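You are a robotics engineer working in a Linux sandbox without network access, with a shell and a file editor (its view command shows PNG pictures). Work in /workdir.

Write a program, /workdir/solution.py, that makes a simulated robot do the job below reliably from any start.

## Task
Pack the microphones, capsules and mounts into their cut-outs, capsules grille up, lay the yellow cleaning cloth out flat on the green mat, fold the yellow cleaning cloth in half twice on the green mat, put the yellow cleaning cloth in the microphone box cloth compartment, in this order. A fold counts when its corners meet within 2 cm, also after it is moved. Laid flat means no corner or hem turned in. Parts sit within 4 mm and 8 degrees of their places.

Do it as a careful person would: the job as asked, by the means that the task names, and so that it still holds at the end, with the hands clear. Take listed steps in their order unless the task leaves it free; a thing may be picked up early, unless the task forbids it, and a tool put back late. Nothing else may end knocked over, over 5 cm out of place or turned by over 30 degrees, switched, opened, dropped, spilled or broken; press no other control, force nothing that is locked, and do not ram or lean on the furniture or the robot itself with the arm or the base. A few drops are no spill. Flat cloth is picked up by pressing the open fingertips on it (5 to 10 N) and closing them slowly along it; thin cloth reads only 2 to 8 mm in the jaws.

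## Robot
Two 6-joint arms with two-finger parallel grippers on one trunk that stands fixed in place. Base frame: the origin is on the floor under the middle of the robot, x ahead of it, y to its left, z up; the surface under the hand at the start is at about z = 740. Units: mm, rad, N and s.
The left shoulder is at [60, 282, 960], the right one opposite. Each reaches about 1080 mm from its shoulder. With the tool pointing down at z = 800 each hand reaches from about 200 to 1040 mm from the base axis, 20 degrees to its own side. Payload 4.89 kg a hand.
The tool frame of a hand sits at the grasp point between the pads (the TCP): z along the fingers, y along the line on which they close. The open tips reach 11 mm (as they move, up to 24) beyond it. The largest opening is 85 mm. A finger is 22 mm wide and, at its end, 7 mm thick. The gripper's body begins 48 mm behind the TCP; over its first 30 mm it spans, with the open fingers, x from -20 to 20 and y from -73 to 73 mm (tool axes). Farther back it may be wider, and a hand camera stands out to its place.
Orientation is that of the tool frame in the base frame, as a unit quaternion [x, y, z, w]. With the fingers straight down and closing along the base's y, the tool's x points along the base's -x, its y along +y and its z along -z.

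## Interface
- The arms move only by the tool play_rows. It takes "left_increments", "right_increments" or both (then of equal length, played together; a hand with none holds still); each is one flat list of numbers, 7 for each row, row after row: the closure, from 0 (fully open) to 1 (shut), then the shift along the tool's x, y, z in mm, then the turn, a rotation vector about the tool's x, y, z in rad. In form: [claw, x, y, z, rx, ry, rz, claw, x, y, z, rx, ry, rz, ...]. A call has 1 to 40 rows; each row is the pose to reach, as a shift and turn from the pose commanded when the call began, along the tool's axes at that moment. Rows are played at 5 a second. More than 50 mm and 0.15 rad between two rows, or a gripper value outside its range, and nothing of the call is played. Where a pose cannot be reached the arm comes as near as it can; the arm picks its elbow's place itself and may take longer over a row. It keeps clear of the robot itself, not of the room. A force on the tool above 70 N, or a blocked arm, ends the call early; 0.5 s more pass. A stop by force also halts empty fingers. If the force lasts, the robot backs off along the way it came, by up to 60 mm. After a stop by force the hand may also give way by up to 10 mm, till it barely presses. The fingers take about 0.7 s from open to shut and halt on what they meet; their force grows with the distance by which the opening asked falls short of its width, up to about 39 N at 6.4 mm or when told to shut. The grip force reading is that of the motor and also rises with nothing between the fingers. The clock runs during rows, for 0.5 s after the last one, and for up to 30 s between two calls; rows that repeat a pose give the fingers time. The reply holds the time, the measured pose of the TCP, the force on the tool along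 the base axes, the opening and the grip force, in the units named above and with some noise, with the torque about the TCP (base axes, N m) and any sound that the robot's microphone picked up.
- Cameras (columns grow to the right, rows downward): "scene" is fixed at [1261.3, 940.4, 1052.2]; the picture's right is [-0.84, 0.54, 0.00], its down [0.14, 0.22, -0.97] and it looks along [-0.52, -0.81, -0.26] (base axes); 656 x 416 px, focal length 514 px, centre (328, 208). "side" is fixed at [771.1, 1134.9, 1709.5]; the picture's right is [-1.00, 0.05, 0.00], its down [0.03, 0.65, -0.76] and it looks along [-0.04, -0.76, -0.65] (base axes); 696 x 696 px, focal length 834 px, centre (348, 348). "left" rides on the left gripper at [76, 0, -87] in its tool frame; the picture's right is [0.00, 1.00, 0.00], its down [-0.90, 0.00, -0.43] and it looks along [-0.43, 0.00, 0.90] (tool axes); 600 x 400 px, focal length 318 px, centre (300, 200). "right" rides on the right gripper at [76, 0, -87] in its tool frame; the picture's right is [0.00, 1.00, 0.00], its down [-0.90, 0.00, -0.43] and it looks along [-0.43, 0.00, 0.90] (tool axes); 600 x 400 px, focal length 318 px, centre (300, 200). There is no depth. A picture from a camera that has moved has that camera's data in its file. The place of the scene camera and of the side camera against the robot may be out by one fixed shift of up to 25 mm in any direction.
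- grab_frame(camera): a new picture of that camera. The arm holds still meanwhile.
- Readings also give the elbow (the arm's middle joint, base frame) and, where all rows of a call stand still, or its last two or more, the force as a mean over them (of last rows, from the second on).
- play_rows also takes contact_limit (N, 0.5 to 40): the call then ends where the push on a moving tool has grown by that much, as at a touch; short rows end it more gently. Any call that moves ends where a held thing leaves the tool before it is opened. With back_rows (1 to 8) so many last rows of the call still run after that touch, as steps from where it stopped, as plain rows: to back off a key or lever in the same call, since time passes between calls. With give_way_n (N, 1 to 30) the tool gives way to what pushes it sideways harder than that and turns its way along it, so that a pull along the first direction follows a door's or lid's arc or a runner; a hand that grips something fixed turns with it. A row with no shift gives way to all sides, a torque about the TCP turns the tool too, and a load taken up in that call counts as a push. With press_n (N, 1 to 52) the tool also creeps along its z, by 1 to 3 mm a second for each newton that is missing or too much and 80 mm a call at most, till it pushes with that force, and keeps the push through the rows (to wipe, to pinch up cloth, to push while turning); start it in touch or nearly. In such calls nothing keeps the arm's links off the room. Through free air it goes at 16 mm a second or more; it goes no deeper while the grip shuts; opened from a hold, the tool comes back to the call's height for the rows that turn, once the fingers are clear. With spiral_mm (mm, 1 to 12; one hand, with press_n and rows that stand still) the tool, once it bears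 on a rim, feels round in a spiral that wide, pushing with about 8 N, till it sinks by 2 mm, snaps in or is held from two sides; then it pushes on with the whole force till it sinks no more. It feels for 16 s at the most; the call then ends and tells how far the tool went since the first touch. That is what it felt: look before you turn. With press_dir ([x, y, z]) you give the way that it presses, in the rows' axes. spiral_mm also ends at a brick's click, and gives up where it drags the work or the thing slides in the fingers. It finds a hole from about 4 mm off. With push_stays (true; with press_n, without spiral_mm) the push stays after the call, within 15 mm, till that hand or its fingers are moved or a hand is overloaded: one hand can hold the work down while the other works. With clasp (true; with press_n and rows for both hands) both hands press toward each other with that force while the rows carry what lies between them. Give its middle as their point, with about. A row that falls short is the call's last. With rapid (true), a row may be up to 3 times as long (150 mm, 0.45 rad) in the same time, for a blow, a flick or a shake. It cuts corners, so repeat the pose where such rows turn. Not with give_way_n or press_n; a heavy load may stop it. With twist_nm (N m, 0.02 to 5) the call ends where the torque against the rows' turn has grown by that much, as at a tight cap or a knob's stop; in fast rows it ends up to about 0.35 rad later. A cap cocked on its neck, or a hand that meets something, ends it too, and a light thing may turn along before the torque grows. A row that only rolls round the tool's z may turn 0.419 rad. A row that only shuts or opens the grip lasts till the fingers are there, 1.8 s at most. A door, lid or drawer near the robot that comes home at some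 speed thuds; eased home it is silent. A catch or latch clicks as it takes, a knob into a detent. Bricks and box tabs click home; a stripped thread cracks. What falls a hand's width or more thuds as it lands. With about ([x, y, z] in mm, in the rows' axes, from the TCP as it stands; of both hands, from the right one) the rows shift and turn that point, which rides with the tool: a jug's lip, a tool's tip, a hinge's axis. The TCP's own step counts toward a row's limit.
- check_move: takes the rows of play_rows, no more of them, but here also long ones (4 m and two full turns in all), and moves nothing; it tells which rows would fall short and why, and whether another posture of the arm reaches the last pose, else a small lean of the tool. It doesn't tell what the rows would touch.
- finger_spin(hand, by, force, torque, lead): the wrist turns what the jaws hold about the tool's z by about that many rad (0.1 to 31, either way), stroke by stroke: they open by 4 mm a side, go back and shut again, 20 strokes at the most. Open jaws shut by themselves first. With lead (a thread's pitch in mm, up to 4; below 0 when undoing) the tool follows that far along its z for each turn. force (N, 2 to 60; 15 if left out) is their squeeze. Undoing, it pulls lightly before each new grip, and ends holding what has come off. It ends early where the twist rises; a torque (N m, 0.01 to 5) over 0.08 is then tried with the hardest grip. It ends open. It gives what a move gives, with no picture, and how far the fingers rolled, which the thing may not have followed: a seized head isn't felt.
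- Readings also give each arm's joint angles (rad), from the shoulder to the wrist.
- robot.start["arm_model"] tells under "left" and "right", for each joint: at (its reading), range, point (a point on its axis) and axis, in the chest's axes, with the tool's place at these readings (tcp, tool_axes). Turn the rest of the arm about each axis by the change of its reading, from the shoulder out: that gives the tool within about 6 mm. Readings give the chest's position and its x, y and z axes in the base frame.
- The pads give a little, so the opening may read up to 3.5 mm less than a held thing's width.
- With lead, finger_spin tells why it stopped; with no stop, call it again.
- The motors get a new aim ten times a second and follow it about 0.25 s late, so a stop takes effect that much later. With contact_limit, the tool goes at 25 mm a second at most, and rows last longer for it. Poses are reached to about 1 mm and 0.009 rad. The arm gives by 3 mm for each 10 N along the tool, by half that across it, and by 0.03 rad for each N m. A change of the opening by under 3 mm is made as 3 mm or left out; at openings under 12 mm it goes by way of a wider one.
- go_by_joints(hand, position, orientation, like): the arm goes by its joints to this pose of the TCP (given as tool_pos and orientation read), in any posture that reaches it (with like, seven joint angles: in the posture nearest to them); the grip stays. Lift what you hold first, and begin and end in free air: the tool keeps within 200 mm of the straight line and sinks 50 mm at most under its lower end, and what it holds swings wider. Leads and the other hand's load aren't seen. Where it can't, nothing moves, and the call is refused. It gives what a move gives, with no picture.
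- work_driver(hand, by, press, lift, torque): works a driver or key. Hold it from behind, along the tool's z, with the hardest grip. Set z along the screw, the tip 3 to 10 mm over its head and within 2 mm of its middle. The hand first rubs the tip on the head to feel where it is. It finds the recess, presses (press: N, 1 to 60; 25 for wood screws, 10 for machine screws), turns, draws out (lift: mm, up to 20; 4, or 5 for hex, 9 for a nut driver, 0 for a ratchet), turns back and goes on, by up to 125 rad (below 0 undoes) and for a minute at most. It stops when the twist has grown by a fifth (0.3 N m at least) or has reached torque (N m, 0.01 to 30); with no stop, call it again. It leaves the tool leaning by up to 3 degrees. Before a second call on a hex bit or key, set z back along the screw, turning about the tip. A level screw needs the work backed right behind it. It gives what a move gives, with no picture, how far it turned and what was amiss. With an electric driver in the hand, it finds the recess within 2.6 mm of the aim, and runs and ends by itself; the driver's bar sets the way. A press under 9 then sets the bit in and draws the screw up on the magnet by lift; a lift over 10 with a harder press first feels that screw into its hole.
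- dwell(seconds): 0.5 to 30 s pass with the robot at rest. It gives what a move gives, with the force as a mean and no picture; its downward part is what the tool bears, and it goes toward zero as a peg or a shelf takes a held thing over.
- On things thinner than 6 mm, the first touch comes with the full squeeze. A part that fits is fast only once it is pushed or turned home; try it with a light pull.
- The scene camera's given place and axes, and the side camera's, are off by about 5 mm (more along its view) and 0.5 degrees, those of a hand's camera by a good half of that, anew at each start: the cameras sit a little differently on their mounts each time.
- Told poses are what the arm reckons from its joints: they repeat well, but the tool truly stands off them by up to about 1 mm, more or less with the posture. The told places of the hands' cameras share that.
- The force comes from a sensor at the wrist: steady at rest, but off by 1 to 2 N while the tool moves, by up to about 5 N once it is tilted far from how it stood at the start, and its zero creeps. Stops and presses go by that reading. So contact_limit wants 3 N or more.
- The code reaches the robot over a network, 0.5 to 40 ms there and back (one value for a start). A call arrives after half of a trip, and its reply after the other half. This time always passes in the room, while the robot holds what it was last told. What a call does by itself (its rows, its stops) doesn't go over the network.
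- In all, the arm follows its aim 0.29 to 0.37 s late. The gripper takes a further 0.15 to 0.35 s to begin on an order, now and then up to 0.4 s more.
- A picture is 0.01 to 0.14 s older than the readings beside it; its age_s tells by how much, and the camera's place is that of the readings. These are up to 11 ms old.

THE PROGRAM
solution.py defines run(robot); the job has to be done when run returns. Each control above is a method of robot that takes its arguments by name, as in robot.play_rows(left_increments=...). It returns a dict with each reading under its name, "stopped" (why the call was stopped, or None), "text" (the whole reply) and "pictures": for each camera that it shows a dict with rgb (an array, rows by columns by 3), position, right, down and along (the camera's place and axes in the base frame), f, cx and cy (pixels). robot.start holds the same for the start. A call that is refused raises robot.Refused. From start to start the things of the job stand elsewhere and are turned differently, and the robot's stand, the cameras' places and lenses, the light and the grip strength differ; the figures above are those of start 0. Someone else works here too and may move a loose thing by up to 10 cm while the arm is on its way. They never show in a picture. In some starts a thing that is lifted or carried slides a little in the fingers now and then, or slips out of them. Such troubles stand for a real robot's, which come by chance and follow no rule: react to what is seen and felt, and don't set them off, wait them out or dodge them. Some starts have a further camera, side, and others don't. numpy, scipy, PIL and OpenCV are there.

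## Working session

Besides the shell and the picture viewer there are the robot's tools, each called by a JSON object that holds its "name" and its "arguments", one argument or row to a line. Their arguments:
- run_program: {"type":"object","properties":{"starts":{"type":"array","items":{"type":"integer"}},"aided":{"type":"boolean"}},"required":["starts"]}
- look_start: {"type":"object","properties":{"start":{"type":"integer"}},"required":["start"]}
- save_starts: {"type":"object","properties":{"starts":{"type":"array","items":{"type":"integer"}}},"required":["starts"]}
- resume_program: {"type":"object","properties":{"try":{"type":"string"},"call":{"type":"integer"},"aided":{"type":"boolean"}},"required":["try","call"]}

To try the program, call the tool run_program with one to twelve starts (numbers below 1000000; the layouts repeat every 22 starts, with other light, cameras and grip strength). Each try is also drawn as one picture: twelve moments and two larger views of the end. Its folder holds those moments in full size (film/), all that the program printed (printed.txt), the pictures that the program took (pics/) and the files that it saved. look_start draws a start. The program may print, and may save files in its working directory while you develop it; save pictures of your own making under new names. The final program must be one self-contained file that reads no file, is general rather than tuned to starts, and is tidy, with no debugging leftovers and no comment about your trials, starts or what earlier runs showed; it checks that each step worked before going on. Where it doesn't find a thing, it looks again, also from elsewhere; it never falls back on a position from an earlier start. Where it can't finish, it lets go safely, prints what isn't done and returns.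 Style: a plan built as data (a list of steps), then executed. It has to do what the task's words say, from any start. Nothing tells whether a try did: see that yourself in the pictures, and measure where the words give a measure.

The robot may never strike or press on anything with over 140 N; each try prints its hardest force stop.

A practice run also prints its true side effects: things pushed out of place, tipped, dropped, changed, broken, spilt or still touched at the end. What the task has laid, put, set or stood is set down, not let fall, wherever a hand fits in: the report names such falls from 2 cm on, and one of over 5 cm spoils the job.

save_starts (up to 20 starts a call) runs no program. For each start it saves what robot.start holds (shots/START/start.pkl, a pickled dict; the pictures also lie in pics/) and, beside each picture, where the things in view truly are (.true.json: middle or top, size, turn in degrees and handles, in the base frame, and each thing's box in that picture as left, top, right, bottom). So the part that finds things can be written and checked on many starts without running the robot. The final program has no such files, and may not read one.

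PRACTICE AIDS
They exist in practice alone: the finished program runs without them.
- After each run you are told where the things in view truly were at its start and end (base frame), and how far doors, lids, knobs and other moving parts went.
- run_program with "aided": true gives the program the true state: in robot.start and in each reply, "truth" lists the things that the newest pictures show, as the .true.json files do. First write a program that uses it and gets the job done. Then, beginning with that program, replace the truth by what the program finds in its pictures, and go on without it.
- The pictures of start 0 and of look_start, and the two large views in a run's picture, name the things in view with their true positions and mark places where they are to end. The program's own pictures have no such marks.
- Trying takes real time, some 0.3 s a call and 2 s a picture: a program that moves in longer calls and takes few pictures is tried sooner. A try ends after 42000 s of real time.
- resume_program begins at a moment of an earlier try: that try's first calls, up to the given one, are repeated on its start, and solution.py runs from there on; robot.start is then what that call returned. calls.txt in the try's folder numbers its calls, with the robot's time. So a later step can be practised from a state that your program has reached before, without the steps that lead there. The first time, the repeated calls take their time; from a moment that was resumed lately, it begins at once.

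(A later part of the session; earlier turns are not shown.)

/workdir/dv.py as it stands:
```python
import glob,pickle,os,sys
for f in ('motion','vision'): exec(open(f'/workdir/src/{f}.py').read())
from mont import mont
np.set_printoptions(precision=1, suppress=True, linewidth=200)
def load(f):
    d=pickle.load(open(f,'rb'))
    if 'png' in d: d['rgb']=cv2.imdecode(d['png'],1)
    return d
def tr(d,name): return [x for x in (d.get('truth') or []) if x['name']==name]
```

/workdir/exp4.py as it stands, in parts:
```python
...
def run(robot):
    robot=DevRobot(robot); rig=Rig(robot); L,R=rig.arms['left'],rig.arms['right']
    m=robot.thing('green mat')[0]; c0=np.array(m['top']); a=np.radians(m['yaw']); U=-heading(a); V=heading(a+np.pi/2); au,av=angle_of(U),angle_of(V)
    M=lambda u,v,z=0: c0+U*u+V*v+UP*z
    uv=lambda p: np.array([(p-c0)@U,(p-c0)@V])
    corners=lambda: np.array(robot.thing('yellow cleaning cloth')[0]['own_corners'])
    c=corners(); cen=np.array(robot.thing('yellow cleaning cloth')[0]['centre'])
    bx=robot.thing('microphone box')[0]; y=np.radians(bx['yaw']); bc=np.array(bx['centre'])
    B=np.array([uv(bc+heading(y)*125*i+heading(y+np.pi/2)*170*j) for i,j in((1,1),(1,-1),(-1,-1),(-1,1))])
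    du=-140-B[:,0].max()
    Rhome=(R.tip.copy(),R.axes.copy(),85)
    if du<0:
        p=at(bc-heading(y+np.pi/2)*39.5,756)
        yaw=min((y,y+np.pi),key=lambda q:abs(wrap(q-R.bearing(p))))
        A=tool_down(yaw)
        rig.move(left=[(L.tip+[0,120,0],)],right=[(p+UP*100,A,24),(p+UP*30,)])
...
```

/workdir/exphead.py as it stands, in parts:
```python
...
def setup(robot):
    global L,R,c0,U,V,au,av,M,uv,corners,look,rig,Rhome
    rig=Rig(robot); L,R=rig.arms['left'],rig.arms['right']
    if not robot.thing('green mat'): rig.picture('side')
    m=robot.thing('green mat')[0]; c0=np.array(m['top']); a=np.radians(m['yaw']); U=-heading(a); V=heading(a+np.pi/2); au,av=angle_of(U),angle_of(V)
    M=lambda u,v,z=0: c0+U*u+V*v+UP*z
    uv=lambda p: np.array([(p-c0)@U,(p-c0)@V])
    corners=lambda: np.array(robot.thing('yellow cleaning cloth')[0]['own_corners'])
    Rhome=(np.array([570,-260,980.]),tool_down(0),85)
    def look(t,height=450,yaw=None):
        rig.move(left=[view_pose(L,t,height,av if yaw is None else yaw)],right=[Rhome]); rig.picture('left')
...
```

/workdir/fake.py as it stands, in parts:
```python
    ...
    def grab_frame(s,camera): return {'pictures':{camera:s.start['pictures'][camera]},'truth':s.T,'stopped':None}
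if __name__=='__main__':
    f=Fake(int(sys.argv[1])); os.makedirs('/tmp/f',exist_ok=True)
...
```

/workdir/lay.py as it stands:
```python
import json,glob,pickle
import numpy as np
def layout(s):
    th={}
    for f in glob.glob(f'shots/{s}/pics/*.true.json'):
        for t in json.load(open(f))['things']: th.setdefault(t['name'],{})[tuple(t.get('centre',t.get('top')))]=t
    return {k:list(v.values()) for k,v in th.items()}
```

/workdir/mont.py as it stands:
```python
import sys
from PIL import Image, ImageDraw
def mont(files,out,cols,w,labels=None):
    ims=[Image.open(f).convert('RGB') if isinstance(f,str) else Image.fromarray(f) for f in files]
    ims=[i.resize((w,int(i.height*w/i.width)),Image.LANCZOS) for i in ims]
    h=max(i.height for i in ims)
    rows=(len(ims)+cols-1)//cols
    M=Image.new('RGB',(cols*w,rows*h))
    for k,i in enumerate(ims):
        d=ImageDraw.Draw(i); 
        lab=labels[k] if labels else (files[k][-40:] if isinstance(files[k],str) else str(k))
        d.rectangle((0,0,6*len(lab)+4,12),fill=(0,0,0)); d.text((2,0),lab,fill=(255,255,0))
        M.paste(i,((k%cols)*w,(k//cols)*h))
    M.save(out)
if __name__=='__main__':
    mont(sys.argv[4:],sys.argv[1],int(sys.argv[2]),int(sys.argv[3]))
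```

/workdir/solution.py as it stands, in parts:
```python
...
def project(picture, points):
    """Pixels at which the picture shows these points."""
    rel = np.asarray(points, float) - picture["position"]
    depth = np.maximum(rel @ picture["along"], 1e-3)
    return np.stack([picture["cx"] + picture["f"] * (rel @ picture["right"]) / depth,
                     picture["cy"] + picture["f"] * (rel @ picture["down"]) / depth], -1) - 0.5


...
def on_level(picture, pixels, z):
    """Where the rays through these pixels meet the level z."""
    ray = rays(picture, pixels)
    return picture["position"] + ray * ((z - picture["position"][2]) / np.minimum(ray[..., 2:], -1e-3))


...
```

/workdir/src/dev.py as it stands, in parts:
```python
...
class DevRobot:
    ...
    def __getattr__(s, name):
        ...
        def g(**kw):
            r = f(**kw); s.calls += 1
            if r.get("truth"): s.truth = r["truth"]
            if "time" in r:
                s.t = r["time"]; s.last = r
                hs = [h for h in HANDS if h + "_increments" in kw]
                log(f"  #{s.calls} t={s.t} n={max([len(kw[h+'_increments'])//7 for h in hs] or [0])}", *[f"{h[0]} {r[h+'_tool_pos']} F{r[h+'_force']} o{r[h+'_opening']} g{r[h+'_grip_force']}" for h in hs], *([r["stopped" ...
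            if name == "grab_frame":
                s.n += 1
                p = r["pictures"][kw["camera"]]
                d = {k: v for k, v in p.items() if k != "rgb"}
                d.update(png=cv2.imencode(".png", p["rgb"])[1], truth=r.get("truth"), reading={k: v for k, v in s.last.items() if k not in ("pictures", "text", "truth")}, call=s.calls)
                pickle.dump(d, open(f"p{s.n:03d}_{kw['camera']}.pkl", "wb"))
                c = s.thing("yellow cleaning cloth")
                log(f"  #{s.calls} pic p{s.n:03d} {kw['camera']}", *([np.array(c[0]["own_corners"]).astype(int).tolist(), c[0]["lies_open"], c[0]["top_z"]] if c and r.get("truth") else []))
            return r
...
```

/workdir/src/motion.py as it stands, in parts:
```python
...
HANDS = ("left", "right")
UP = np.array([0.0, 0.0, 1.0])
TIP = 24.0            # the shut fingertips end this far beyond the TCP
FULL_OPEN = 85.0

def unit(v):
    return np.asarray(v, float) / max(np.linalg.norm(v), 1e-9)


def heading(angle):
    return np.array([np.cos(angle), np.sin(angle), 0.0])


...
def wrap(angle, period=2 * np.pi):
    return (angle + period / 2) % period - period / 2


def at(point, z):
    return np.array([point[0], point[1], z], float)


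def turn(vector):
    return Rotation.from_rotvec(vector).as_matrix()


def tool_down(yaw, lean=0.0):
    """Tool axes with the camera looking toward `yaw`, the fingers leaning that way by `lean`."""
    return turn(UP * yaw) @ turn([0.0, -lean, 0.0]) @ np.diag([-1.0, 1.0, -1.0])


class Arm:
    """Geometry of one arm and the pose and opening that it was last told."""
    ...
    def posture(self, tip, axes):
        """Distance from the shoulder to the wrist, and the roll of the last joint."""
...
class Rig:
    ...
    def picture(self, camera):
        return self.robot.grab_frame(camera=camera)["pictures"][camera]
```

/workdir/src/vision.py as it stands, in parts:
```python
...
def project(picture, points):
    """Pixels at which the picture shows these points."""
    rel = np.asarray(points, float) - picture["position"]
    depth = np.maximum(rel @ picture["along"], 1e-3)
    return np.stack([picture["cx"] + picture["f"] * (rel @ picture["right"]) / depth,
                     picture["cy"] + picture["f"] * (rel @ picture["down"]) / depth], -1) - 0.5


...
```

View /workdir/v/a.jpg

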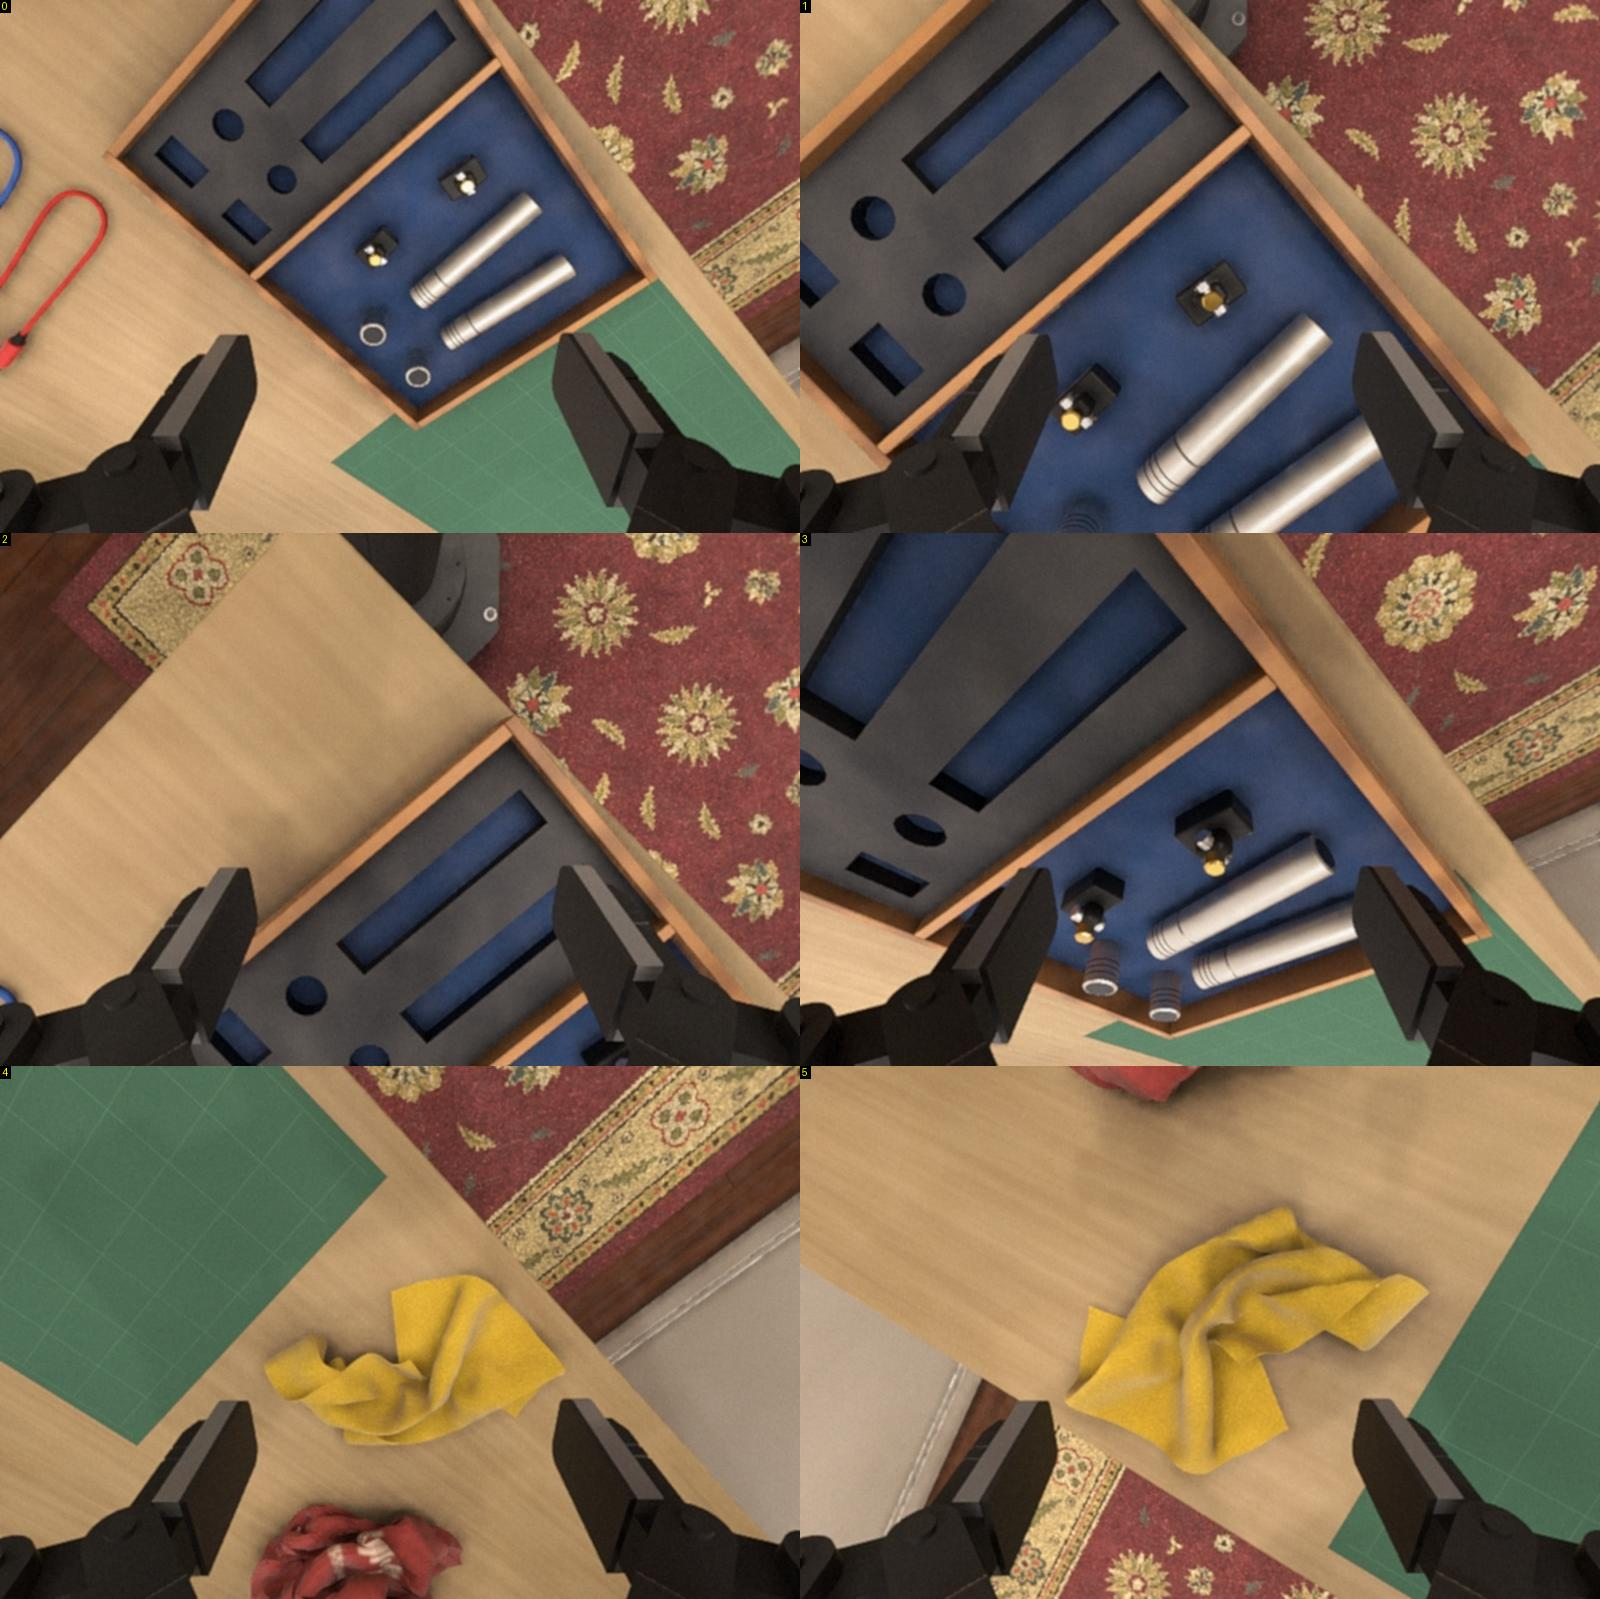

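```bash
cd /workdir && cat > t1.py <<'E'
from dv import *
fs=sorted(glob.glob('runs/003_start0/p0*.pkl'))[:4]
ims=[]
y=np.radians(-49); c=np.array([550,83,0.])
gx,gy=np.meshgrid(np.arange(-140,140,.5),np.arange(-10,-190,-.5))
for f in fs:
    d=load(f)
    P=c+gx[...,None]*heading(y)+gy[...,None]*heading(y+np.pi/2)+UP*758
    q=project(d,P).astype(np.float32)
    im=cv2.remap(d['rgb'],q[...,0],q[...,1],cv2.INTER_CUBIC); im=np.clip(im*1.8,0,255).astype(np.uint8)
    for x in range(-120,140,20): im[:6,int((x+140)*2)]=255; cv2.putText(im,str(x),(int((x+140)*2)-10,16),0,.3,(255,255,255))
    for v in range(-20,-190,-20): im[int((-10-v)*2),:6]=255; cv2.putText(im,str(v),(8,int((-10-v)*2)+3),0,.3,(255,255,255))
    ims.append(im)
mont(ims,'v/a.jpg',2,700)
from lay import layout
for s in range(22):
    L=layout(s); b=L['microphone box'][0]; m=L['green mat'][0]; print(s,b['centre'],b['yaw'],m['top'],m['yaw'],L['yellow cleaning cloth'][0]['centre'] if 'yellow cleaning cloth' in L else None)
E
python3 t1.py
```

```text
0 [550.0, 83.0, 754.0] -49.0 [845.0, 279.0, 740.0] -135.0 [1033.0, 566.0, 756.0]
1 [725.0, 58.0, 754.0] -124.0 [845.0, 350.0, 740.0] -135.0 [1033.0, 603.0, 757.0]
2 [745.0, 128.0, 754.0] -112.0 [845.0, 350.0, 740.0] -135.0 [1011.0, 600.0, 756.0]
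3 [755.0, 47.0, 754.0] -127.0 [845.0, 350.0, 740.0] -135.0 [1059.0, 530.0, 758.0]
4 [677.0, 77.0, 754.0] -143.0 [845.0, 279.0, 740.0] -135.0 [1053.0, 503.0, 759.0]
5 [740.0, 8.0, 754.0] 158.0 [845.0, 279.0, 740.0] -135.0 [1037.0, 557.0, 760.0]
6 [678.0, 146.0, 754.0] 35.0 [845.0, 279.0, 740.0] -135.0 [1039.0, 563.0, 760.0]
7 [682.0, 124.0, 754.0] 166.0 [845.0, 279.0, 740.0] -135.0 [990.0, 506.0, 758.0]
8 [722.0, -9.0, 754.0] -123.0 [845.0, 279.0, 740.0] -135.0 [1037.0, 539.0, 757.0]
9 [711.0, 95.0, 754.0] -84.0 [845.0, 350.0, 740.0] -135.0 [1052.0, 570.0, 757.0]
10 [796.0, 66.0, 754.0] 7.0 [880.0, 314.0, 740.0] -135.0 [1066.0, 599.0, 758.0]
11 [742.0, 89.0, 754.0] 92.0 [845.0, 350.0, 740.0] -135.0 [1020.0, 593.0, 758.0]
12 [675.0, 139.0, 754.0] -80.0 [845.0, 350.0, 740.0] -135.0 [999.0, 614.0, 759.0]
13 [672.0, 49.0, 754.0] 48.0 [845.0, 350.0, 740.0] -135.0 [1011.0, 580.0, 756.0]
14 [689.0, 93.0, 754.0] 164.0 [845.0, 279.0, 740.0] -135.0 [1041.0, 549.0, 761.0]
15 [493.0, -83.0, 754.0] 63.0 [400.0, 195.0, 740.0] -90.0 [385.0, 493.0, 759.0]
16 [693.0, 41.0, 754.0] 42.0 [845.0, 279.0, 740.0] -135.0 [1038.0, 513.0, 758.0]
17 [646.0, 187.0, 754.0] -50.0 [845.0, 279.0, 740.0] -135.0 [1027.0, 601.0, 758.0]
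18 [706.0, 7.0, 754.0] -137.0 [845.0, 350.0, 740.0] -135.0 [1020.0, 576.0, 759.0]
19 [715.0, 102.0, 754.0] 112.0 [845.0, 350.0, 740.0] -135.0 [1006.0, 617.0, 759.0]
20 [693.0, -89.0, 754.0] 36.0 [845.0, 208.0, 740.0] -135.0 [1010.0, 423.0, 759.0]
21 [704.0, 50.0, 754.0] -168.0 [845.0, 279.0, 740.0] -135.0 [1043.0, 539.0, 758.0]
```

View /workdir/v/a.jpg

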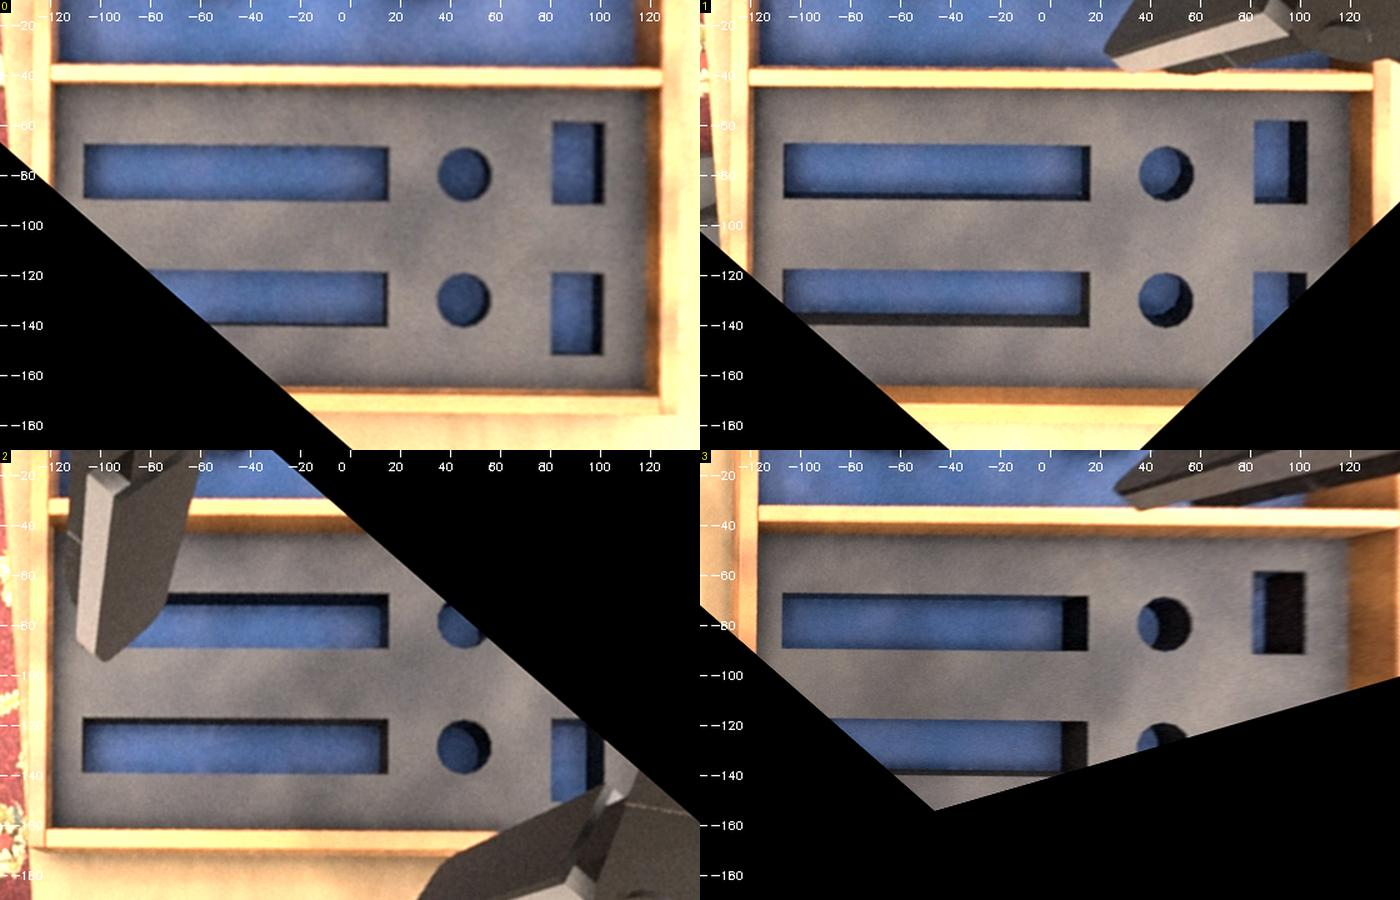

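```bash
cd /workdir && cat > t1.py <<'E'
from dv import *
from lay import layout
# reach of upright tool for all parts / cut-outs
CUT={'pencil microphone':[(-46,-80),(-46,-130)],'microphone capsule':[(46,-80),(46,-130)],'swivel mount':[(92,-75),(92,-135)]}
fs=[]
for s in range(22):
    st=pickle.load(open(f'shots/{s}/start.pkl','rb')); L=layout(s); b=L['microphone box'][0]; y=np.radians(b['yaw']); c=np.array(b['centre'])
    A={h:Arm(h,st) for h in HANDS}
    out=[]
    for k,v in CUT.items():
        P=[c+heading(y)*q[0]+heading(y+np.pi/2)*q[1] for q in v]+[np.array(t['centre']) for t in L.get(k,[])]
        out.append([int(max(A[h].posture(at(p,756),tool_down(0))[0] for p in P)) for h in HANDS])
    loc={k:[((np.array(t['centre'])-c)@np.c_[heading(y),heading(y+np.pi/2)]).round().astype(int).tolist() for t in L.get(k,[])] for k in CUT}
    print(s,out,st['pictures']['left']['f'],st['pictures']['right']['f'],list(loc.values()) if s<4 else '')
E
python3 t1.py
```

```text
0 [[506, 709], [595, 706], [561, 607]] 317.5 317.5 [[[-25, 60], [-17, 114]], [[78, 57], [78, 115]], [[-55, 8], [30, 7]]]
1 [[764, 773], [761, 689], [662, 765]] 317.5 317.5 [[[-25, 59], [-18, 114]], [[78, 58], [77, 116]], [[-56, 7], [30, 8]]]
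2 [[751, 845], [757, 768], [644, 821]] 317.5 317.5 [[[-24, 60], [-17, 115]], [[78, 57], [78, 116]], [[-55, 8], [30, 8]]]
3 [[797, 789], [789, 704], [697, 783]] 317.5 317.5 [[[-25, 60], [-17, 115]], [[79, 58], [78, 116]], [[-55, 8], [30, 8]]]
4 [[709, 744], [679, 652], [626, 738]] 317.5 317.5 
5 [[731, 829], [637, 781], [742, 764]] 317.5 317.5 
6 [[662, 734], [703, 828], [730, 815]] 317.5 317.5 
7 [[628, 852], [538, 805], [635, 789]] 317.5 317.5 
8 [[796, 741], [800, 660], [690, 724]] 317.5 317.5 
9 [[710, 831], [759, 788], [642, 758]] 317.5 317.5 
10 [[750, 814], [821, 897], [861, 829]] 317.5 317.5 
11 [[787, 830], [749, 877], [738, 907]] 317.5 317.5 
12 [[656, 832], [707, 788], [590, 760]] 317.5 317.5 
13 [[729, 652], [744, 740], [760, 786]] 317.5 317.5 
14 [[648, 838], [559, 791], [655, 775]] 317.5 317.5 
15 [[692, 466], [663, 542], [656, 584]] 317.5 317.5 
16 [[744, 653], [767, 748], [787, 789]] 317.5 317.5 
17 [[567, 852], [647, 848], [574, 750]] 317.5 317.5 
18 [[774, 709], [757, 617], [681, 722]] 317.5 317.5 
19 [[743, 845], [682, 868], [658, 887]] 317.5 317.5 
20 [[821, 591], [842, 679], [860, 725]] 317.5 317.5 
21 [[727, 790], [664, 711], [680, 735]] 317.5 317.5 
```

```bash
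cd /workdir && python3 -c "
from dv import *
fs=sorted(glob.glob('runs/003_start0/p0*.pkl'))
a=load(fs[3])['rgb']; b=load(fs[1])['rgb']
ims=[a[180:310,260:390],a[240:370,170:300],b[160:290,240:370],b[240:370,150:280]]
ims=[(255*(i/255.)**0.6).astype(np.uint8) for i in ims]
mont(ims,'v/a.jpg',4,390)
"
```

```text
(no output)
```

View /workdir/v/a.jpg

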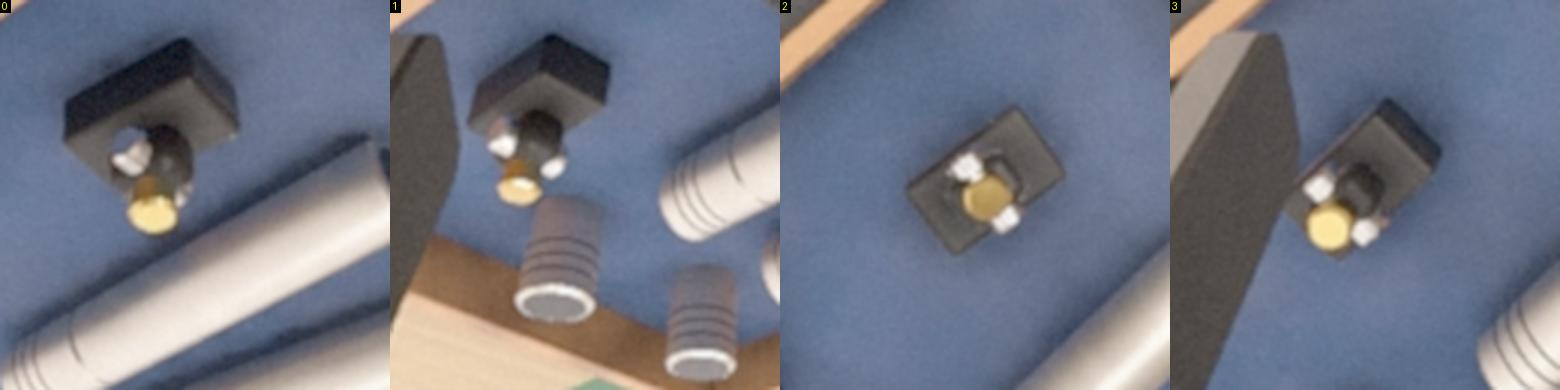

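```bash
cd /workdir && cat > t2.py <<'E'
from dv import *
TABLE=740.
def placed(pose,local):
    return np.asarray(local,float)@turn(UP*pose[2]).T+[pose[0],pose[1],TABLE]
def remounted(p,m):
    axes=np.c_[p['right'],p['down'],p['along']]
    new=axes@turn(m[3:])
    return dict(p,position=p['position']+axes@m[:3],right=new[:,0],down=new[:,1],along=new[:,2])
def sample(im,px):
    px=np.asarray(px,np.float32)
    return cv2.remap(im,px[...,0],px[...,1],cv2.INTER_LINEAR,borderMode=cv2.BORDER_REPLICATE)
def rect(cx,cy,a,b,step=6,m=3):
    P=[];N=[]
    for s in (1,-1):
        for t in np.linspace(-1,1,max(3,int((2*a-2*m)/step))): P.append((cx+t*(a-m),cy+s*b)); N.append((0,s))
        for t in np.linspace(-1,1,max(3,int((2*b-2*m)/step*2))): P.append((cx+s*a,cy+t*(b-m))); N.append((s,0))
    return np.array(P,float),np.array(N,float)
def circ(cx,cy,r):
    a=np.arange(16)*np.pi/8; N=np.c_[np.cos(a),np.sin(a)]; return N*r+[cx,cy],N
G0=dict(sx=-46,sy1=-80,sy2=-130,sa=61,sb=11,cx=46,cy1=-80,cy2=-130,cr=11.3,mx=92,my1=-75,my2=-135,ma=11,mb=17,foam=18,rim=28,div=28,floor=8,d0=-43,d1=-36,ix=117,iy=162)
def model(g,eye):
    P=[];N=[];K=[]
    for k,(p,n) in enumerate([rect(g['sx'],g['sy1'],g['sa'],g['sb'],6,3) if 0 else fix(rect,0,g['sx'],g['sy1'],g['sa'],g['sb'],61,11),fix(rect,0,g['sx'],g['sy2'],g['sa'],g['sb'],61,11),circ(g['cx'],g['cy1'],g['cr']),circ(g['cx'],g['cy2'],g['cr']),fix(rect,0,g['mx'],g['my1'],g['ma'],g['mb'],11,17),fix(rect,0,g['mx'],g['my2'],g['ma'],g['mb'],11,17)]):
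        P.append(np.c_[p,np.full(len(p),g['foam'])]);N.append(n);K+=[0]*len(p)
    for lo,hi,z,b0 in ((-g['iy'],g['d0'],g['foam'],60),(g['d1'],g['iy'],g['floor'],99)):
        p,n=fix(rect,1,0,(lo+hi)/2,g['ix'],(hi-lo)/2,117,b0)
        face=((eye[:2]-p)*n).sum(1)<0
        top=np.where((abs(p[:,1]+40)<6)&(n[:,1]!=0),g['div'],g['rim'])
        P.append(np.c_[p,np.where(face,z,top)]);N.append(n);K+=[1]*len(p)
    N=np.vstack(N)
    return np.vstack(P),np.c_[N,np.zeros(len(N))],np.array(K)
def fix(f,w,cx,cy,a,b,a0,b0):
    p,n=f(0,0,a0,b0,*((12,18) if w else (6,3))); return p*[a/a0,b/b0]+[cx,cy],n
def edges(pic,ch,P,N,K,w):
    q=project(pic,P); T=np.cross(UP,N); t=project(pic,P+T)-q; t/=np.linalg.norm(t,axis=1,keepdims=True)
    n=np.c_[-t[:,1],t[:,0]]; n*=np.sign(((project(pic,P+N)-q)*n).sum(1))[:,None]
    s=np.arange(-w-1,w+1.01,.5)
    g=q[:,None]+s[None,:,None]*n[:,None]
    pr=np.where(K[:,None]==0,sum(sample(ch[0],g+t[:,None]*k) for k in(-1.5,0,1.5)),sum(sample(ch[1],g+t[:,None]*k) for k in(-1.5,0,1.5)))/3
    d=pr[:,2:]-pr[:,:-2]; s=s[1:-1]
    i=np.clip(d.argmax(1),1,len(s)-2); r=np.arange(len(q)); a,b,c=d[r,i-1],d[r,i],d[r,i+1]
    off=s[i]+.25*(a-c)/np.minimum(a-2*b+c,-1e-6)
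    ok=(b>0.04)&(b>=a)&(b>=c)&(q[:,0]>8)&(q[:,0]<592)&(q[:,1]>8)&((q[:,1]<240)|((q[:,1]<390)&(abs(q[:,0]-300)<100)))
    return q+off[:,None]*n,n,ok
def chans(p):
    f=p['rgb'].astype(np.float32); return f[...,0]/100,(f[...,0]-f[...,2])/200
if __name__=='__main__':
    pics=[load(f) for f in sorted(glob.glob(sys.argv[1]))[:int(sys.argv[2])]]
    b=tr(pics[0],'microphone box')[0]; keys=list(G0)
    x=np.r_[b['centre'][:2],np.radians(b['yaw']),np.zeros(6),list(G0.values())]; x0=x.copy(); print(x[:3])
    CH=[chans(p) for p in pics]
    def pts(x,p):
        g=dict(zip(keys,x[9:])); eye=(p['position']-[x[0],x[1],0])@turn(UP*x[2]); P,N,K=model(g,eye); return placed(x[:3],P),N@turn(UP*x[2]).T,K
    sig=np.r_[50,50,1,[2]*3,[.005]*3,[3]*len(keys)]; sig[9+keys.index('floor')]=.01; sig[9+keys.index('rim')]=.01
    for w in (6,4,2.5,2):
        obs=[edges(remounted(p,x[3:9]),ch,*pts(x,p),w) for p,ch in zip(pics,CH)]
        def res(x): return np.concatenate([((project(remounted(p,x[3:9]),pts(x,p)[0])-q)*n).sum(1)[ok]/.5 for p,(q,n,ok) in zip(pics,obs)]+[(x-x0)/sig])
        r=optimize.least_squares(res,x,loss='soft_l1',x_scale=sig); x=r.x
        print(w,len(r.fun),np.median(abs(r.fun))*.5)
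    print(x[:2].round(2).tolist(),np.degrees(x[2]).round(2),x[3:6],np.degrees(x[6:9]).round(2).tolist()); print({k:float(round(v,2)) for k,v in zip(keys,x[9:])})
E
python3 t2.py 'runs/003_start0/p0*.pkl' 4
```

```text
[550.   83.   -0.9]
6 757 0.13635354868699504
4 764 0.1317290825888172
2.5 766 0.12373093011213404
2 770 0.12430966632193792
[550.99, 83.67] -49.47 [0.1 0.9 1.4] [0.02, 0.24, 0.08]
{'sx': -45.37, 'sy1': -78.49, 'sy2': -128.51, 'sa': 60.99, 'sb': 11.13, 'cx': 45.79, 'cy1': -78.48, 'cy2': -128.53, 'cr': 10.74, 'mx': 90.83, 'my1': -73.57, 'my2': -133.6, 'ma': 10.37, 'mb': 16.52, 'foam': 17.65, 'rim': 28.0, 'div': 28.6, 'floor': 8.0, 'd0': -43.34, 'd1': -37.98, 'ix': 118.4, 'iy': 163.5}
```

```bash
cd /workdir
cat > t1.py <<'E'
from dv import *
from lay import layout
from t2 import placed,sample
for s in list(range(24))+[44,45]:
    st=pickle.load(open(f'shots/{s}/start.pkl','rb')); L=layout(s); b=L['microphone box'][0]; m=L['green mat'][0]
    bp=[*b['centre'][:2],np.radians(b['yaw'])]; mp=[*m['top'][:2],np.radians(m['yaw'])]
    g=lambda xs,ys,z:np.array([(x,y,z) for x in xs for y in ys])
    S={'blue':placed(bp,g(range(-100,100,10),range(-20,150,10),8)),'foam':placed(bp,g(range(-100,70,10),(-55,-104,-152),18)),'mat':placed(mp,g(range(-190,0,10),range(-170,170,10),0)),'tab':placed(mp,g(range(-300,600,10),range(-400,-200,20),0))}
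    for cam in ('left','right'):
        p=st['pictures'][cam]; o=[]
        for k,P in S.items():
            q=project(p,P); ok=(q[:,0]>5)&(q[:,0]<595)&(q[:,1]>5)&((q[:,1]<245)|((q[:,1]<395)&(abs(q[:,0]-300)<100)))
            o.append(k+' '+(str(np.median(sample(p['rgb'],q[ok][None])[0],0).astype(int)) if ok.sum()>10 else '-'))
        if cam=='left' or s%4==0: print(s,cam,*o)
E
python3 t1.py
```

```text
0 left blue [54 66 92] foam [71 67 65] mat [ 87 122  95] tab [114  65  56]
0 right blue [60 69 95] foam [71 65 61] mat - tab -
1 left blue [ 58  76 110] foam [77 78 78] mat [ 94 142 114] tab [129  79  74]
2 left blue [ 60  77 106] foam [78 78 74] mat [ 95 138 106] tab [125  71  64]
3 left blue [47 58 77] foam [71 67 62] mat [ 84 120  89] tab [143  80  71]
4 left blue [ 57  74 102] foam [78 77 74] mat [ 91 135 104] tab [127  77  68]
4 right blue [ 61  81 112] foam [85 83 80] mat - tab -
5 left blue [ 53  72 100] foam [73 74 73] mat [ 84 127  99] tab [125  75  68]
6 left blue [45 58 80] foam [59 57 55] mat [ 71 104  78] tab [120  71  63]
7 left blue [ 66  82 104] foam [91 87 78] mat [111 157 114] tab [164  93  79]
8 left blue [ 68  80 110] foam [87 82 80] mat [102 144 113] tab [146  81  76]
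8 right blue [ 60  78 111] foam [78 78 78] mat - tab -
9 left blue [ 58  73 102] foam [79 75 73] mat [ 90 130 101] tab [133  77  69]
10 left blue [55 72 99] foam [76 74 71] mat [ 87 130 101] tab [125  76  69]
11 left blue [ 55  71 100] foam - mat [ 89 135 107] tab [132  78  72]
12 left blue [52 62 86] foam [73 67 65] mat [ 83 114  88] tab [131  71  64]
12 right blue [51 60 85] foam [71 65 64] mat - tab -
13 left blue [51 62 87] foam [74 68 68] mat [ 86 118  93] tab [134  77  69]
14 left blue [30 42 61] foam [40 43 42] mat [50 80 62] tab [77 46 43]
15 left blue [51 67 91] foam [64 63 61] mat [67 99 76] tab -
16 left blue [56 68 91] foam [79 72 62] mat [ 88 126  95] tab [127  70  61]
16 right blue - foam [87 84 79] mat - tab -
17 left blue [52 67 93] foam [69 68 66] mat [ 81 118  91] tab [121  69  63]
18 left blue [48 60 81] foam [62 60 57] mat [ 78 112  85] tab [123  70  62]
19 left blue [ 61  72 101] foam [81 75 74] mat [ 99 138 109] tab [149  82  78]
20 left blue [50 64 89] foam - mat [ 82 122  95] tab [118  72  63]
20 right blue [ 60  75 102] foam [81 76 74] mat - tab -
21 left blue [46 59 81] foam [65 63 61] mat [ 83 120  93] tab [127  74  65]
22 left blue [ 59  76 104] foam - mat [ 93 136 105] tab [132  76  68]
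23 left blue [53 67 95] foam [71 69 68] mat [ 81 120  95] tab [118  70  64]
44 left blue [ 65  82 107] foam [91 87 79] mat [104 150 111] tab [151  87  73]
44 right blue [ 67  81 107] foam [96 90 83] mat - tab -
45 left blue [55 68 95] foam [71 68 69] mat [ 90 129 103] tab [136  79  73]
```

```bash
cd /workdir && cat > src/vision.py <<'E'


# ---------------------------------------------------------------- pictures

def project(picture, points):
    """Pixels at which the picture shows these points."""
    rel = np.asarray(points, float) - picture["position"]
    depth = np.maximum(rel @ picture["along"], 1e-3)
    return np.stack([picture["cx"] + picture["f"] * (rel @ picture["right"]) / depth,
                     picture["cy"] + picture["f"] * (rel @ picture["down"]) / depth], -1) - 0.5


def rays(picture, pixels):
    pixels = np.asarray(pixels, float) + 0.5
    return (picture["along"] + (pixels[..., :1] - picture["cx"]) / picture["f"] * picture["right"]
            + (pixels[..., 1:] - picture["cy"]) / picture["f"] * picture["down"])


def on_level(picture, pixels, z):
    """Where the rays through these pixels meet the level z."""
    ray = rays(picture, pixels)
    return picture["position"] + ray * ((z - picture["position"][2]) / np.minimum(ray[..., 2:], -1e-3))


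def remounted(picture, error):
    """The picture with its camera shifted and turned by this error of its mount."""
    axes = np.c_[picture["right"], picture["down"], picture["along"]]
    right, down, along = (axes @ turn(error[3:])).T
    return dict(picture, position=picture["position"] + axes @ error[:3], right=right, down=down, along=along)


def sample(image, pixels):
    pixels = np.asarray(pixels, np.float32)
    return cv2.remap(image, pixels[..., 0], pixels[..., 1], cv2.INTER_LINEAR, borderMode=cv2.BORDER_REPLICATE)


def in_sight(picture, pixels, border=2.0):
    """Which of these pixels lie in the picture and are not hidden by the fingers."""
    height, width = picture["rgb"].shape[:2]
    column, row = pixels[..., 0], pixels[..., 1]
    inside = (column > border) & (column < width - 1 - border) & (row > border) & (row < height - 1 - border)
    side, down = (column - picture["cx"]) / picture["f"], (row - picture["cy"]) / picture["f"]
    if picture.get("opening", FULL_OPEN) < FULL_OPEN:
        return inside & (down < 0.04)
    return inside & ((down < 0.125) | (abs(side) < 0.31))


def placed(pose, points):
    """Base-frame points from points given in the frame of a pose (x, y, yaw) on the table."""
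    return np.asarray(points, float) @ turn(UP * pose[2]).T + at(pose, TABLE)


def within(pose, points):
    return (np.asarray(points, float) - at(pose, TABLE)) @ turn(UP * pose[2])


class Chart:
    """A picture redrawn as seen from straight above, true to scale at one height over the table."""

    def __init__(self, picture, pose, half, height=0.0, scale=2.0):
        self.pose, self.half, self.height, self.scale = pose, half, height, scale
        count = int(round(2 * half / scale)) + 1
        self.points = self.point(np.dstack(np.meshgrid(np.arange(count), np.arange(count))))
        pixels = project(picture, self.points)
        self.seen = in_sight(picture, pixels)
        self.rgb = sample(picture["rgb"].astype(np.float32), pixels)
        self.hue = self.rgb / (self.rgb.sum(2, keepdims=True) + 10.0)

    def point(self, cells):
        flat = np.asarray(cells, float) * self.scale - self.half
        return placed(self.pose, np.concatenate([flat, np.full_like(flat[..., :1], self.height)], -1))

    def cell(self, points):
        return (within(self.pose, points)[..., :2] + self.half) / self.scale

    def shows(self, colour):
        red, green, blue = np.moveaxis(self.hue, 2, 0)
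        return self.seen & {
            "blue": (blue - red > 0.09) & (blue - green > 0.03),
            "green": (green - red > 0.05) & (green - blue > 0.04),
            "yellow": (green - blue > 0.19) & (red > green),
            "wood": (red - blue > 0.09) & (green - blue > 0.025) & (green - blue < 0.17) & (red - green < 0.17),
            "grey": (abs(red - blue) < 0.08) & (abs(green - (red + blue) / 2) < 0.03),
        }[colour]


def blobs(mask, least):
    """The connected parts of the mask with at least so many cells, largest first."""
    labels, _ = ndimage.label(mask)
    sizes = np.bincount(labels.ravel())[1:]
    return [labels == index + 1 for index in np.argsort(-sizes) if sizes[index] >= least]


# ---------------------------------------------------------------- outlines

SHADES = {"red": (1, 0, 0), "less red": (-1, 0, 0), "blue": (0, 0, 1), "warm": (0.5, 0, -0.5)}


def side(start, end, count, heights, shade):
    """Points of a straight edge with the outside to its right.

    Each is (x, y, normal x, normal y, height seen from outside, height seen from inside, shade),
    where the shade is the mix of colours that is stronger on the outside.
    """
    normal = np.cross(unit(at(np.subtract(end, start), 0)), UP)[:2]
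    return [(*point, *normal, *heights, *SHADES[shade]) for point in np.linspace(start, end, count)]


def rectangle(middle, half, inset, spacing, heights, shade):
    points = []
    for quarter in range(4):
        out, along = heading(quarter * np.pi / 2)[:2], heading((quarter + 1) * np.pi / 2)[:2]
        reach = abs(along) @ half - inset
        centre = np.add(middle, out * (abs(out) @ half))
        count = int(np.clip(2 * reach / spacing, 5, 12))
        points += side(centre - along * reach, centre + along * reach, count, heights, shade)
    return points


def circle(middle, radius, heights, shade, sense=1.0):
    normals = [heading(angle)[:2] for angle in np.arange(16) * np.pi / 8]
    return [(*(middle + radius * n), *(sense * n), *heights, *SHADES[shade]) for n in normals]


def find_edges(picture, outline, pose, reach):
    """For each point of the outline, the strongest fitting edge within `reach` pixels."""
    normals = np.c_[outline[:, 2:4], np.zeros(len(outline))]
    outside = ((within(pose, picture["position"])[:2] - outline[:, :2]) * outline[:, 2:4]).sum(1) > 0
    points = np.c_[outline[:, :2], np.where(outside, outline[:, 4], outline[:, 5])]
    pixels = project(picture, placed(pose, points))
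    along = project(picture, placed(pose, points + np.cross(UP, normals))) - pixels
    along /= np.linalg.norm(along, axis=1, keepdims=True)
    across = along[:, ::-1] * [-1, 1]
    across *= np.sign(((project(picture, placed(pose, points + normals)) - pixels) * across).sum(1))[:, None]
    offsets = np.arange(-reach - 1, reach + 1.01, 0.5)
    line = pixels[:, None] + offsets[:, None] * across[:, None]
    rgb = picture["rgb"].astype(np.float32)
    colours = sum(sample(rgb, line + shift * along[:, None]) for shift in (-1.5, 0, 1.5)) / 3
    profile = (colours * outline[:, None, 6:]).sum(2)
    rise = profile[:, 2:] - profile[:, :-2]
    peak = np.clip(rise.argmax(1), 1, rise.shape[1] - 2)
    before, top, after = (rise[np.arange(len(peak)), peak + shift] for shift in (-1, 0, 1))
    offset = offsets[peak + 1] + 0.25 * (before - after) / np.minimum(before - 2 * top + after, -1e-6)
    visible = in_sight(picture, pixels, reach + 3)
    found = visible & (top >= np.maximum(np.maximum(before, after), 0.045 * colours.mean((1, 2)) + 0.5))
    return points[found], (pixels + offset[:, None] * across)[found], across[found], visible.sum()


def fit_outline(pictures, outline, pose, reaches=(6, 3, 2), calibrate=False):
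    """Pose of an outline that suits the pictures, the share of it confirmed, and the camera's error."""
    spread = np.array([20, 20, 0.3] + [2.5] * 3 * calibrate + [0.005] * 3 * calibrate)
    guess = np.r_[pose[:3], np.zeros(6 * calibrate)]
    value = guess

    def views(value):
        return [remounted(picture, value[3:]) for picture in pictures] if calibrate else pictures

    def misses(value, edges):
        return np.concatenate([((project(view, placed(value, points)) - pixels) * across).sum(1)
                               for view, (points, pixels, across, _) in zip(views(value), edges)])

    for reach in reaches:
        edges = [find_edges(view, outline, value, reach) for view in views(value)]
        value = optimize.least_squares(lambda v: np.r_[misses(v, edges) / (0.2 * reach), (v - guess) / spread],
                                       value, loss="cauchy", x_scale=spread).x
    share = (abs(misses(value, edges)) < 1.0).sum() / max(sum(edge[3] for edge in edges), 12)
    return value[:3], share, value[3:]
E
cat > src/kit.py <<'E'


# ---------------------------------------------------------------- the box and its parts

FLOOR, FOAM, RIM = 8.0, 18.0, 28.0            # heights over the table
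BOX_HALF, INNER_HALF = (125.0, 170.0), (119.0, 164.0)
DIVIDER, COMPARTMENT = -40.5, 63.0            # along the box's y
CUT_OUTS = {                                  # x, y, and the yaw of the part's long side
    "microphone": [(-45.4, -78.5, 0.0), (-45.4, -128.5, 0.0)],
    "capsule": [(45.8, -78.5, 0.0), (45.8, -128.5, 0.0)],
    "mount": [(90.8, -73.5, np.pi / 2), (90.8, -133.5, np.pi / 2)],
}
SIZES = {"microphone": (120.0, 20.0, 20.0), "capsule": (21.0, 21.0, 28.0), "mount": (32.0, 20.0, 33.0)}


def box_outline():
    points = rectangle((0, -103.4), (118.5, 60.1), 18, 12, (RIM, FOAM), "warm")
    points += rectangle((0, 62.8), (118.5, 100.8), 18, 12, (RIM, FLOOR), "warm")
    for x, y, _ in CUT_OUTS["microphone"]:
        points += rectangle((x, y), (61.0, 11.1), 3, 8, (FOAM, FOAM), "red")
    for x, y, _ in CUT_OUTS["capsule"]:
        points += circle((x, y), 10.8, (FOAM, FOAM), "red")
    for x, y, _ in CUT_OUTS["mount"]:
        points += rectangle((x, y), (10.4, 16.5), 3, 8, (FOAM, FOAM), "red")
    return np.array(points)


def find_box(picture, around, half):
    """Rough pose of the box from its blue, grey and wooden areas, or None."""
    scale = 5.0
    chart = Chart(picture, np.r_[around[:2], 0.0], half + 220.0, FOAM, scale)
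    layers = [chart.shows(colour).astype(np.float32) for colour in ("blue", "grey", "wood")]
    grid = np.dstack(np.meshgrid(*[np.arange(-44, 45) * scale] * 2))
    best, pose = 0.45, None
    for yaw in np.radians(np.arange(0, 360, 4)):
        x, y = np.moveaxis(grid @ turn(UP * yaw)[:2, :2], 2, 0)
        inner = (abs(x) < INNER_HALF[0]) & (abs(y) < INNER_HALF[1])
        around_it = (abs(x) < BOX_HALF[0] + 12) & (abs(y) < BOX_HALF[1] + 12) & ~inner
        bar = inner & (abs(y - DIVIDER) < 4)
        weights = [1.0 * (inner & (y > DIVIDER)) - 2.0 * around_it, 1.0 * (inner & (y < DIVIDER)) - 2.0 * around_it, 3.0 * bar]
        score = sum(cv2.matchTemplate(layer, weight.astype(np.float32), cv2.TM_CCORR)
                    for layer, weight in zip(layers, weights)) / inner.sum()
        _, top, _, cell = cv2.minMaxLoc(score)
        if top > best:
            best, pose = top, np.r_[chart.point(np.add(cell, 44))[:2], yaw]
    return pose
E
sed -i 's/^FULL_OPEN = 85.0/FULL_OPEN = 85.0\nTABLE = 740.0/' src/motion.py
sed -i "s/for f in ('motion','vision')/for f in ('motion','vision','kit')/" dv.py
cat > t1.py <<'E'
from dv import *
from lay import layout
import time
O=box_outline(); print(len(O))
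for s in list(range(24))+[44,45]:
    st=pickle.load(open(f'shots/{s}/start.pkl','rb')); L=layout(s); b=L['microphone box'][0]
    bp=np.array([*b['centre'][:2],np.radians(b['yaw'])]); o=[]
    for cam in ('left','right'):
        p=st['pictures'][cam]; t=time.time()
        q=find_box(p,[650,100],400)
        if q is None: o.append('None'); continue
        r,sh,_=fit_outline([p],O,q,(10,5,3,2))
        e=lambda q: np.r_[q[:2]-bp[:2],np.degrees(wrap(q[2]-bp[2]))]
        o.append(f'{e(q)} {e(r)} {sh:.2f} {time.time()-t:.1f}s')
    print(s,*o,sep=' | ')
E
python3 t1.py
```

```text
226
0 | [ 0. -3.  1.] [ 0.3 -2.8 -0.6] 0.97 0.1s | None
1 | [ 0. -3.  0.] [-1.4 -0.6  0.6] 0.89 0.1s | [-5. -8.  0.] [ 0.4 -0.9  0.5] 0.87 0.1s
2 | None | None
3 | [ 0. -2. -1.] [ 0.7 -1.9  0.2] 0.90 0.1s | None
4 | [-2. -2. -1.] [-2.9  1.4 -0.1] 0.91 0.1s | [-12. -12.  -1.] [-2.2 -4.8 -0.1] 1.00 0.1s
5 | None | None
6 | [2. 9. 1.] [-3.7  2.3  0.3] 0.98 0.1s | None
7 | [8. 1. 2.] [4.9 1.6 0.3] 0.86 0.1s | None
8 | [ 8. -6. -1.] [ 3.6 -1.5 -0.3] 0.93 0.1s | [-2. -1. -1.] [-1.8 -1.5 -0.4] 0.94 0.1s
9 | [-1.  0.  0.] [-0.  -1.6  0.4] 0.94 0.1s | None
10 | None | None
11 | [-142.   11.  176.] [-132.4   -7.5  179.7] 0.39 0.1s | None
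12 | [-5.  6.  0.] [-3.2  0.7 -0.1] 0.99 0.1s | None
13 | [-2.  1.  0.] [-5.4  7.5  0.3] 0.70 0.1s | [-2.  1.  0.] [-0.5  2.5  0.4] 1.00 0.1s
14 | [-4.  7.  0.] [2.7 3.1 1. ] 0.61 0.1s | None
15 | [ 2. -2.  1.] [ 0.2 -0.9 -0.1] 0.97 0.1s | [-3. -2.  1.] [-0.5 -0.8 -0.3] 0.90 0.1s
16 | [ 2. -1.  2.] [4.5 0.9 0.2] 0.90 0.1s | None
17 | [-1.  3.  2.] [2.2 1.1 0.1] 0.93 0.1s | None
18 | [14. -2.  1.] [8.5 2.  0.1] 0.85 0.1s | None
19 | [ 0. 13.  0.] [-0.   2.6 -0.1] 0.86 0.1s | None
20 | None | None
21 | [1. 0. 0.] [-2.2  1.3 -0.6] 0.99 0.1s | None
22 | None | None
23 | [ 5. -3.  0.] [0.6 0.1 0.3] 0.94 0.1s | None
44 | [-5.  3.  1.] [-2.2  4.1 -0.4] 0.99 0.1s | [10. -2.  1.] [ 9.4 -9.6 -0.4] 0.52 0.1s
45 | None | None
```

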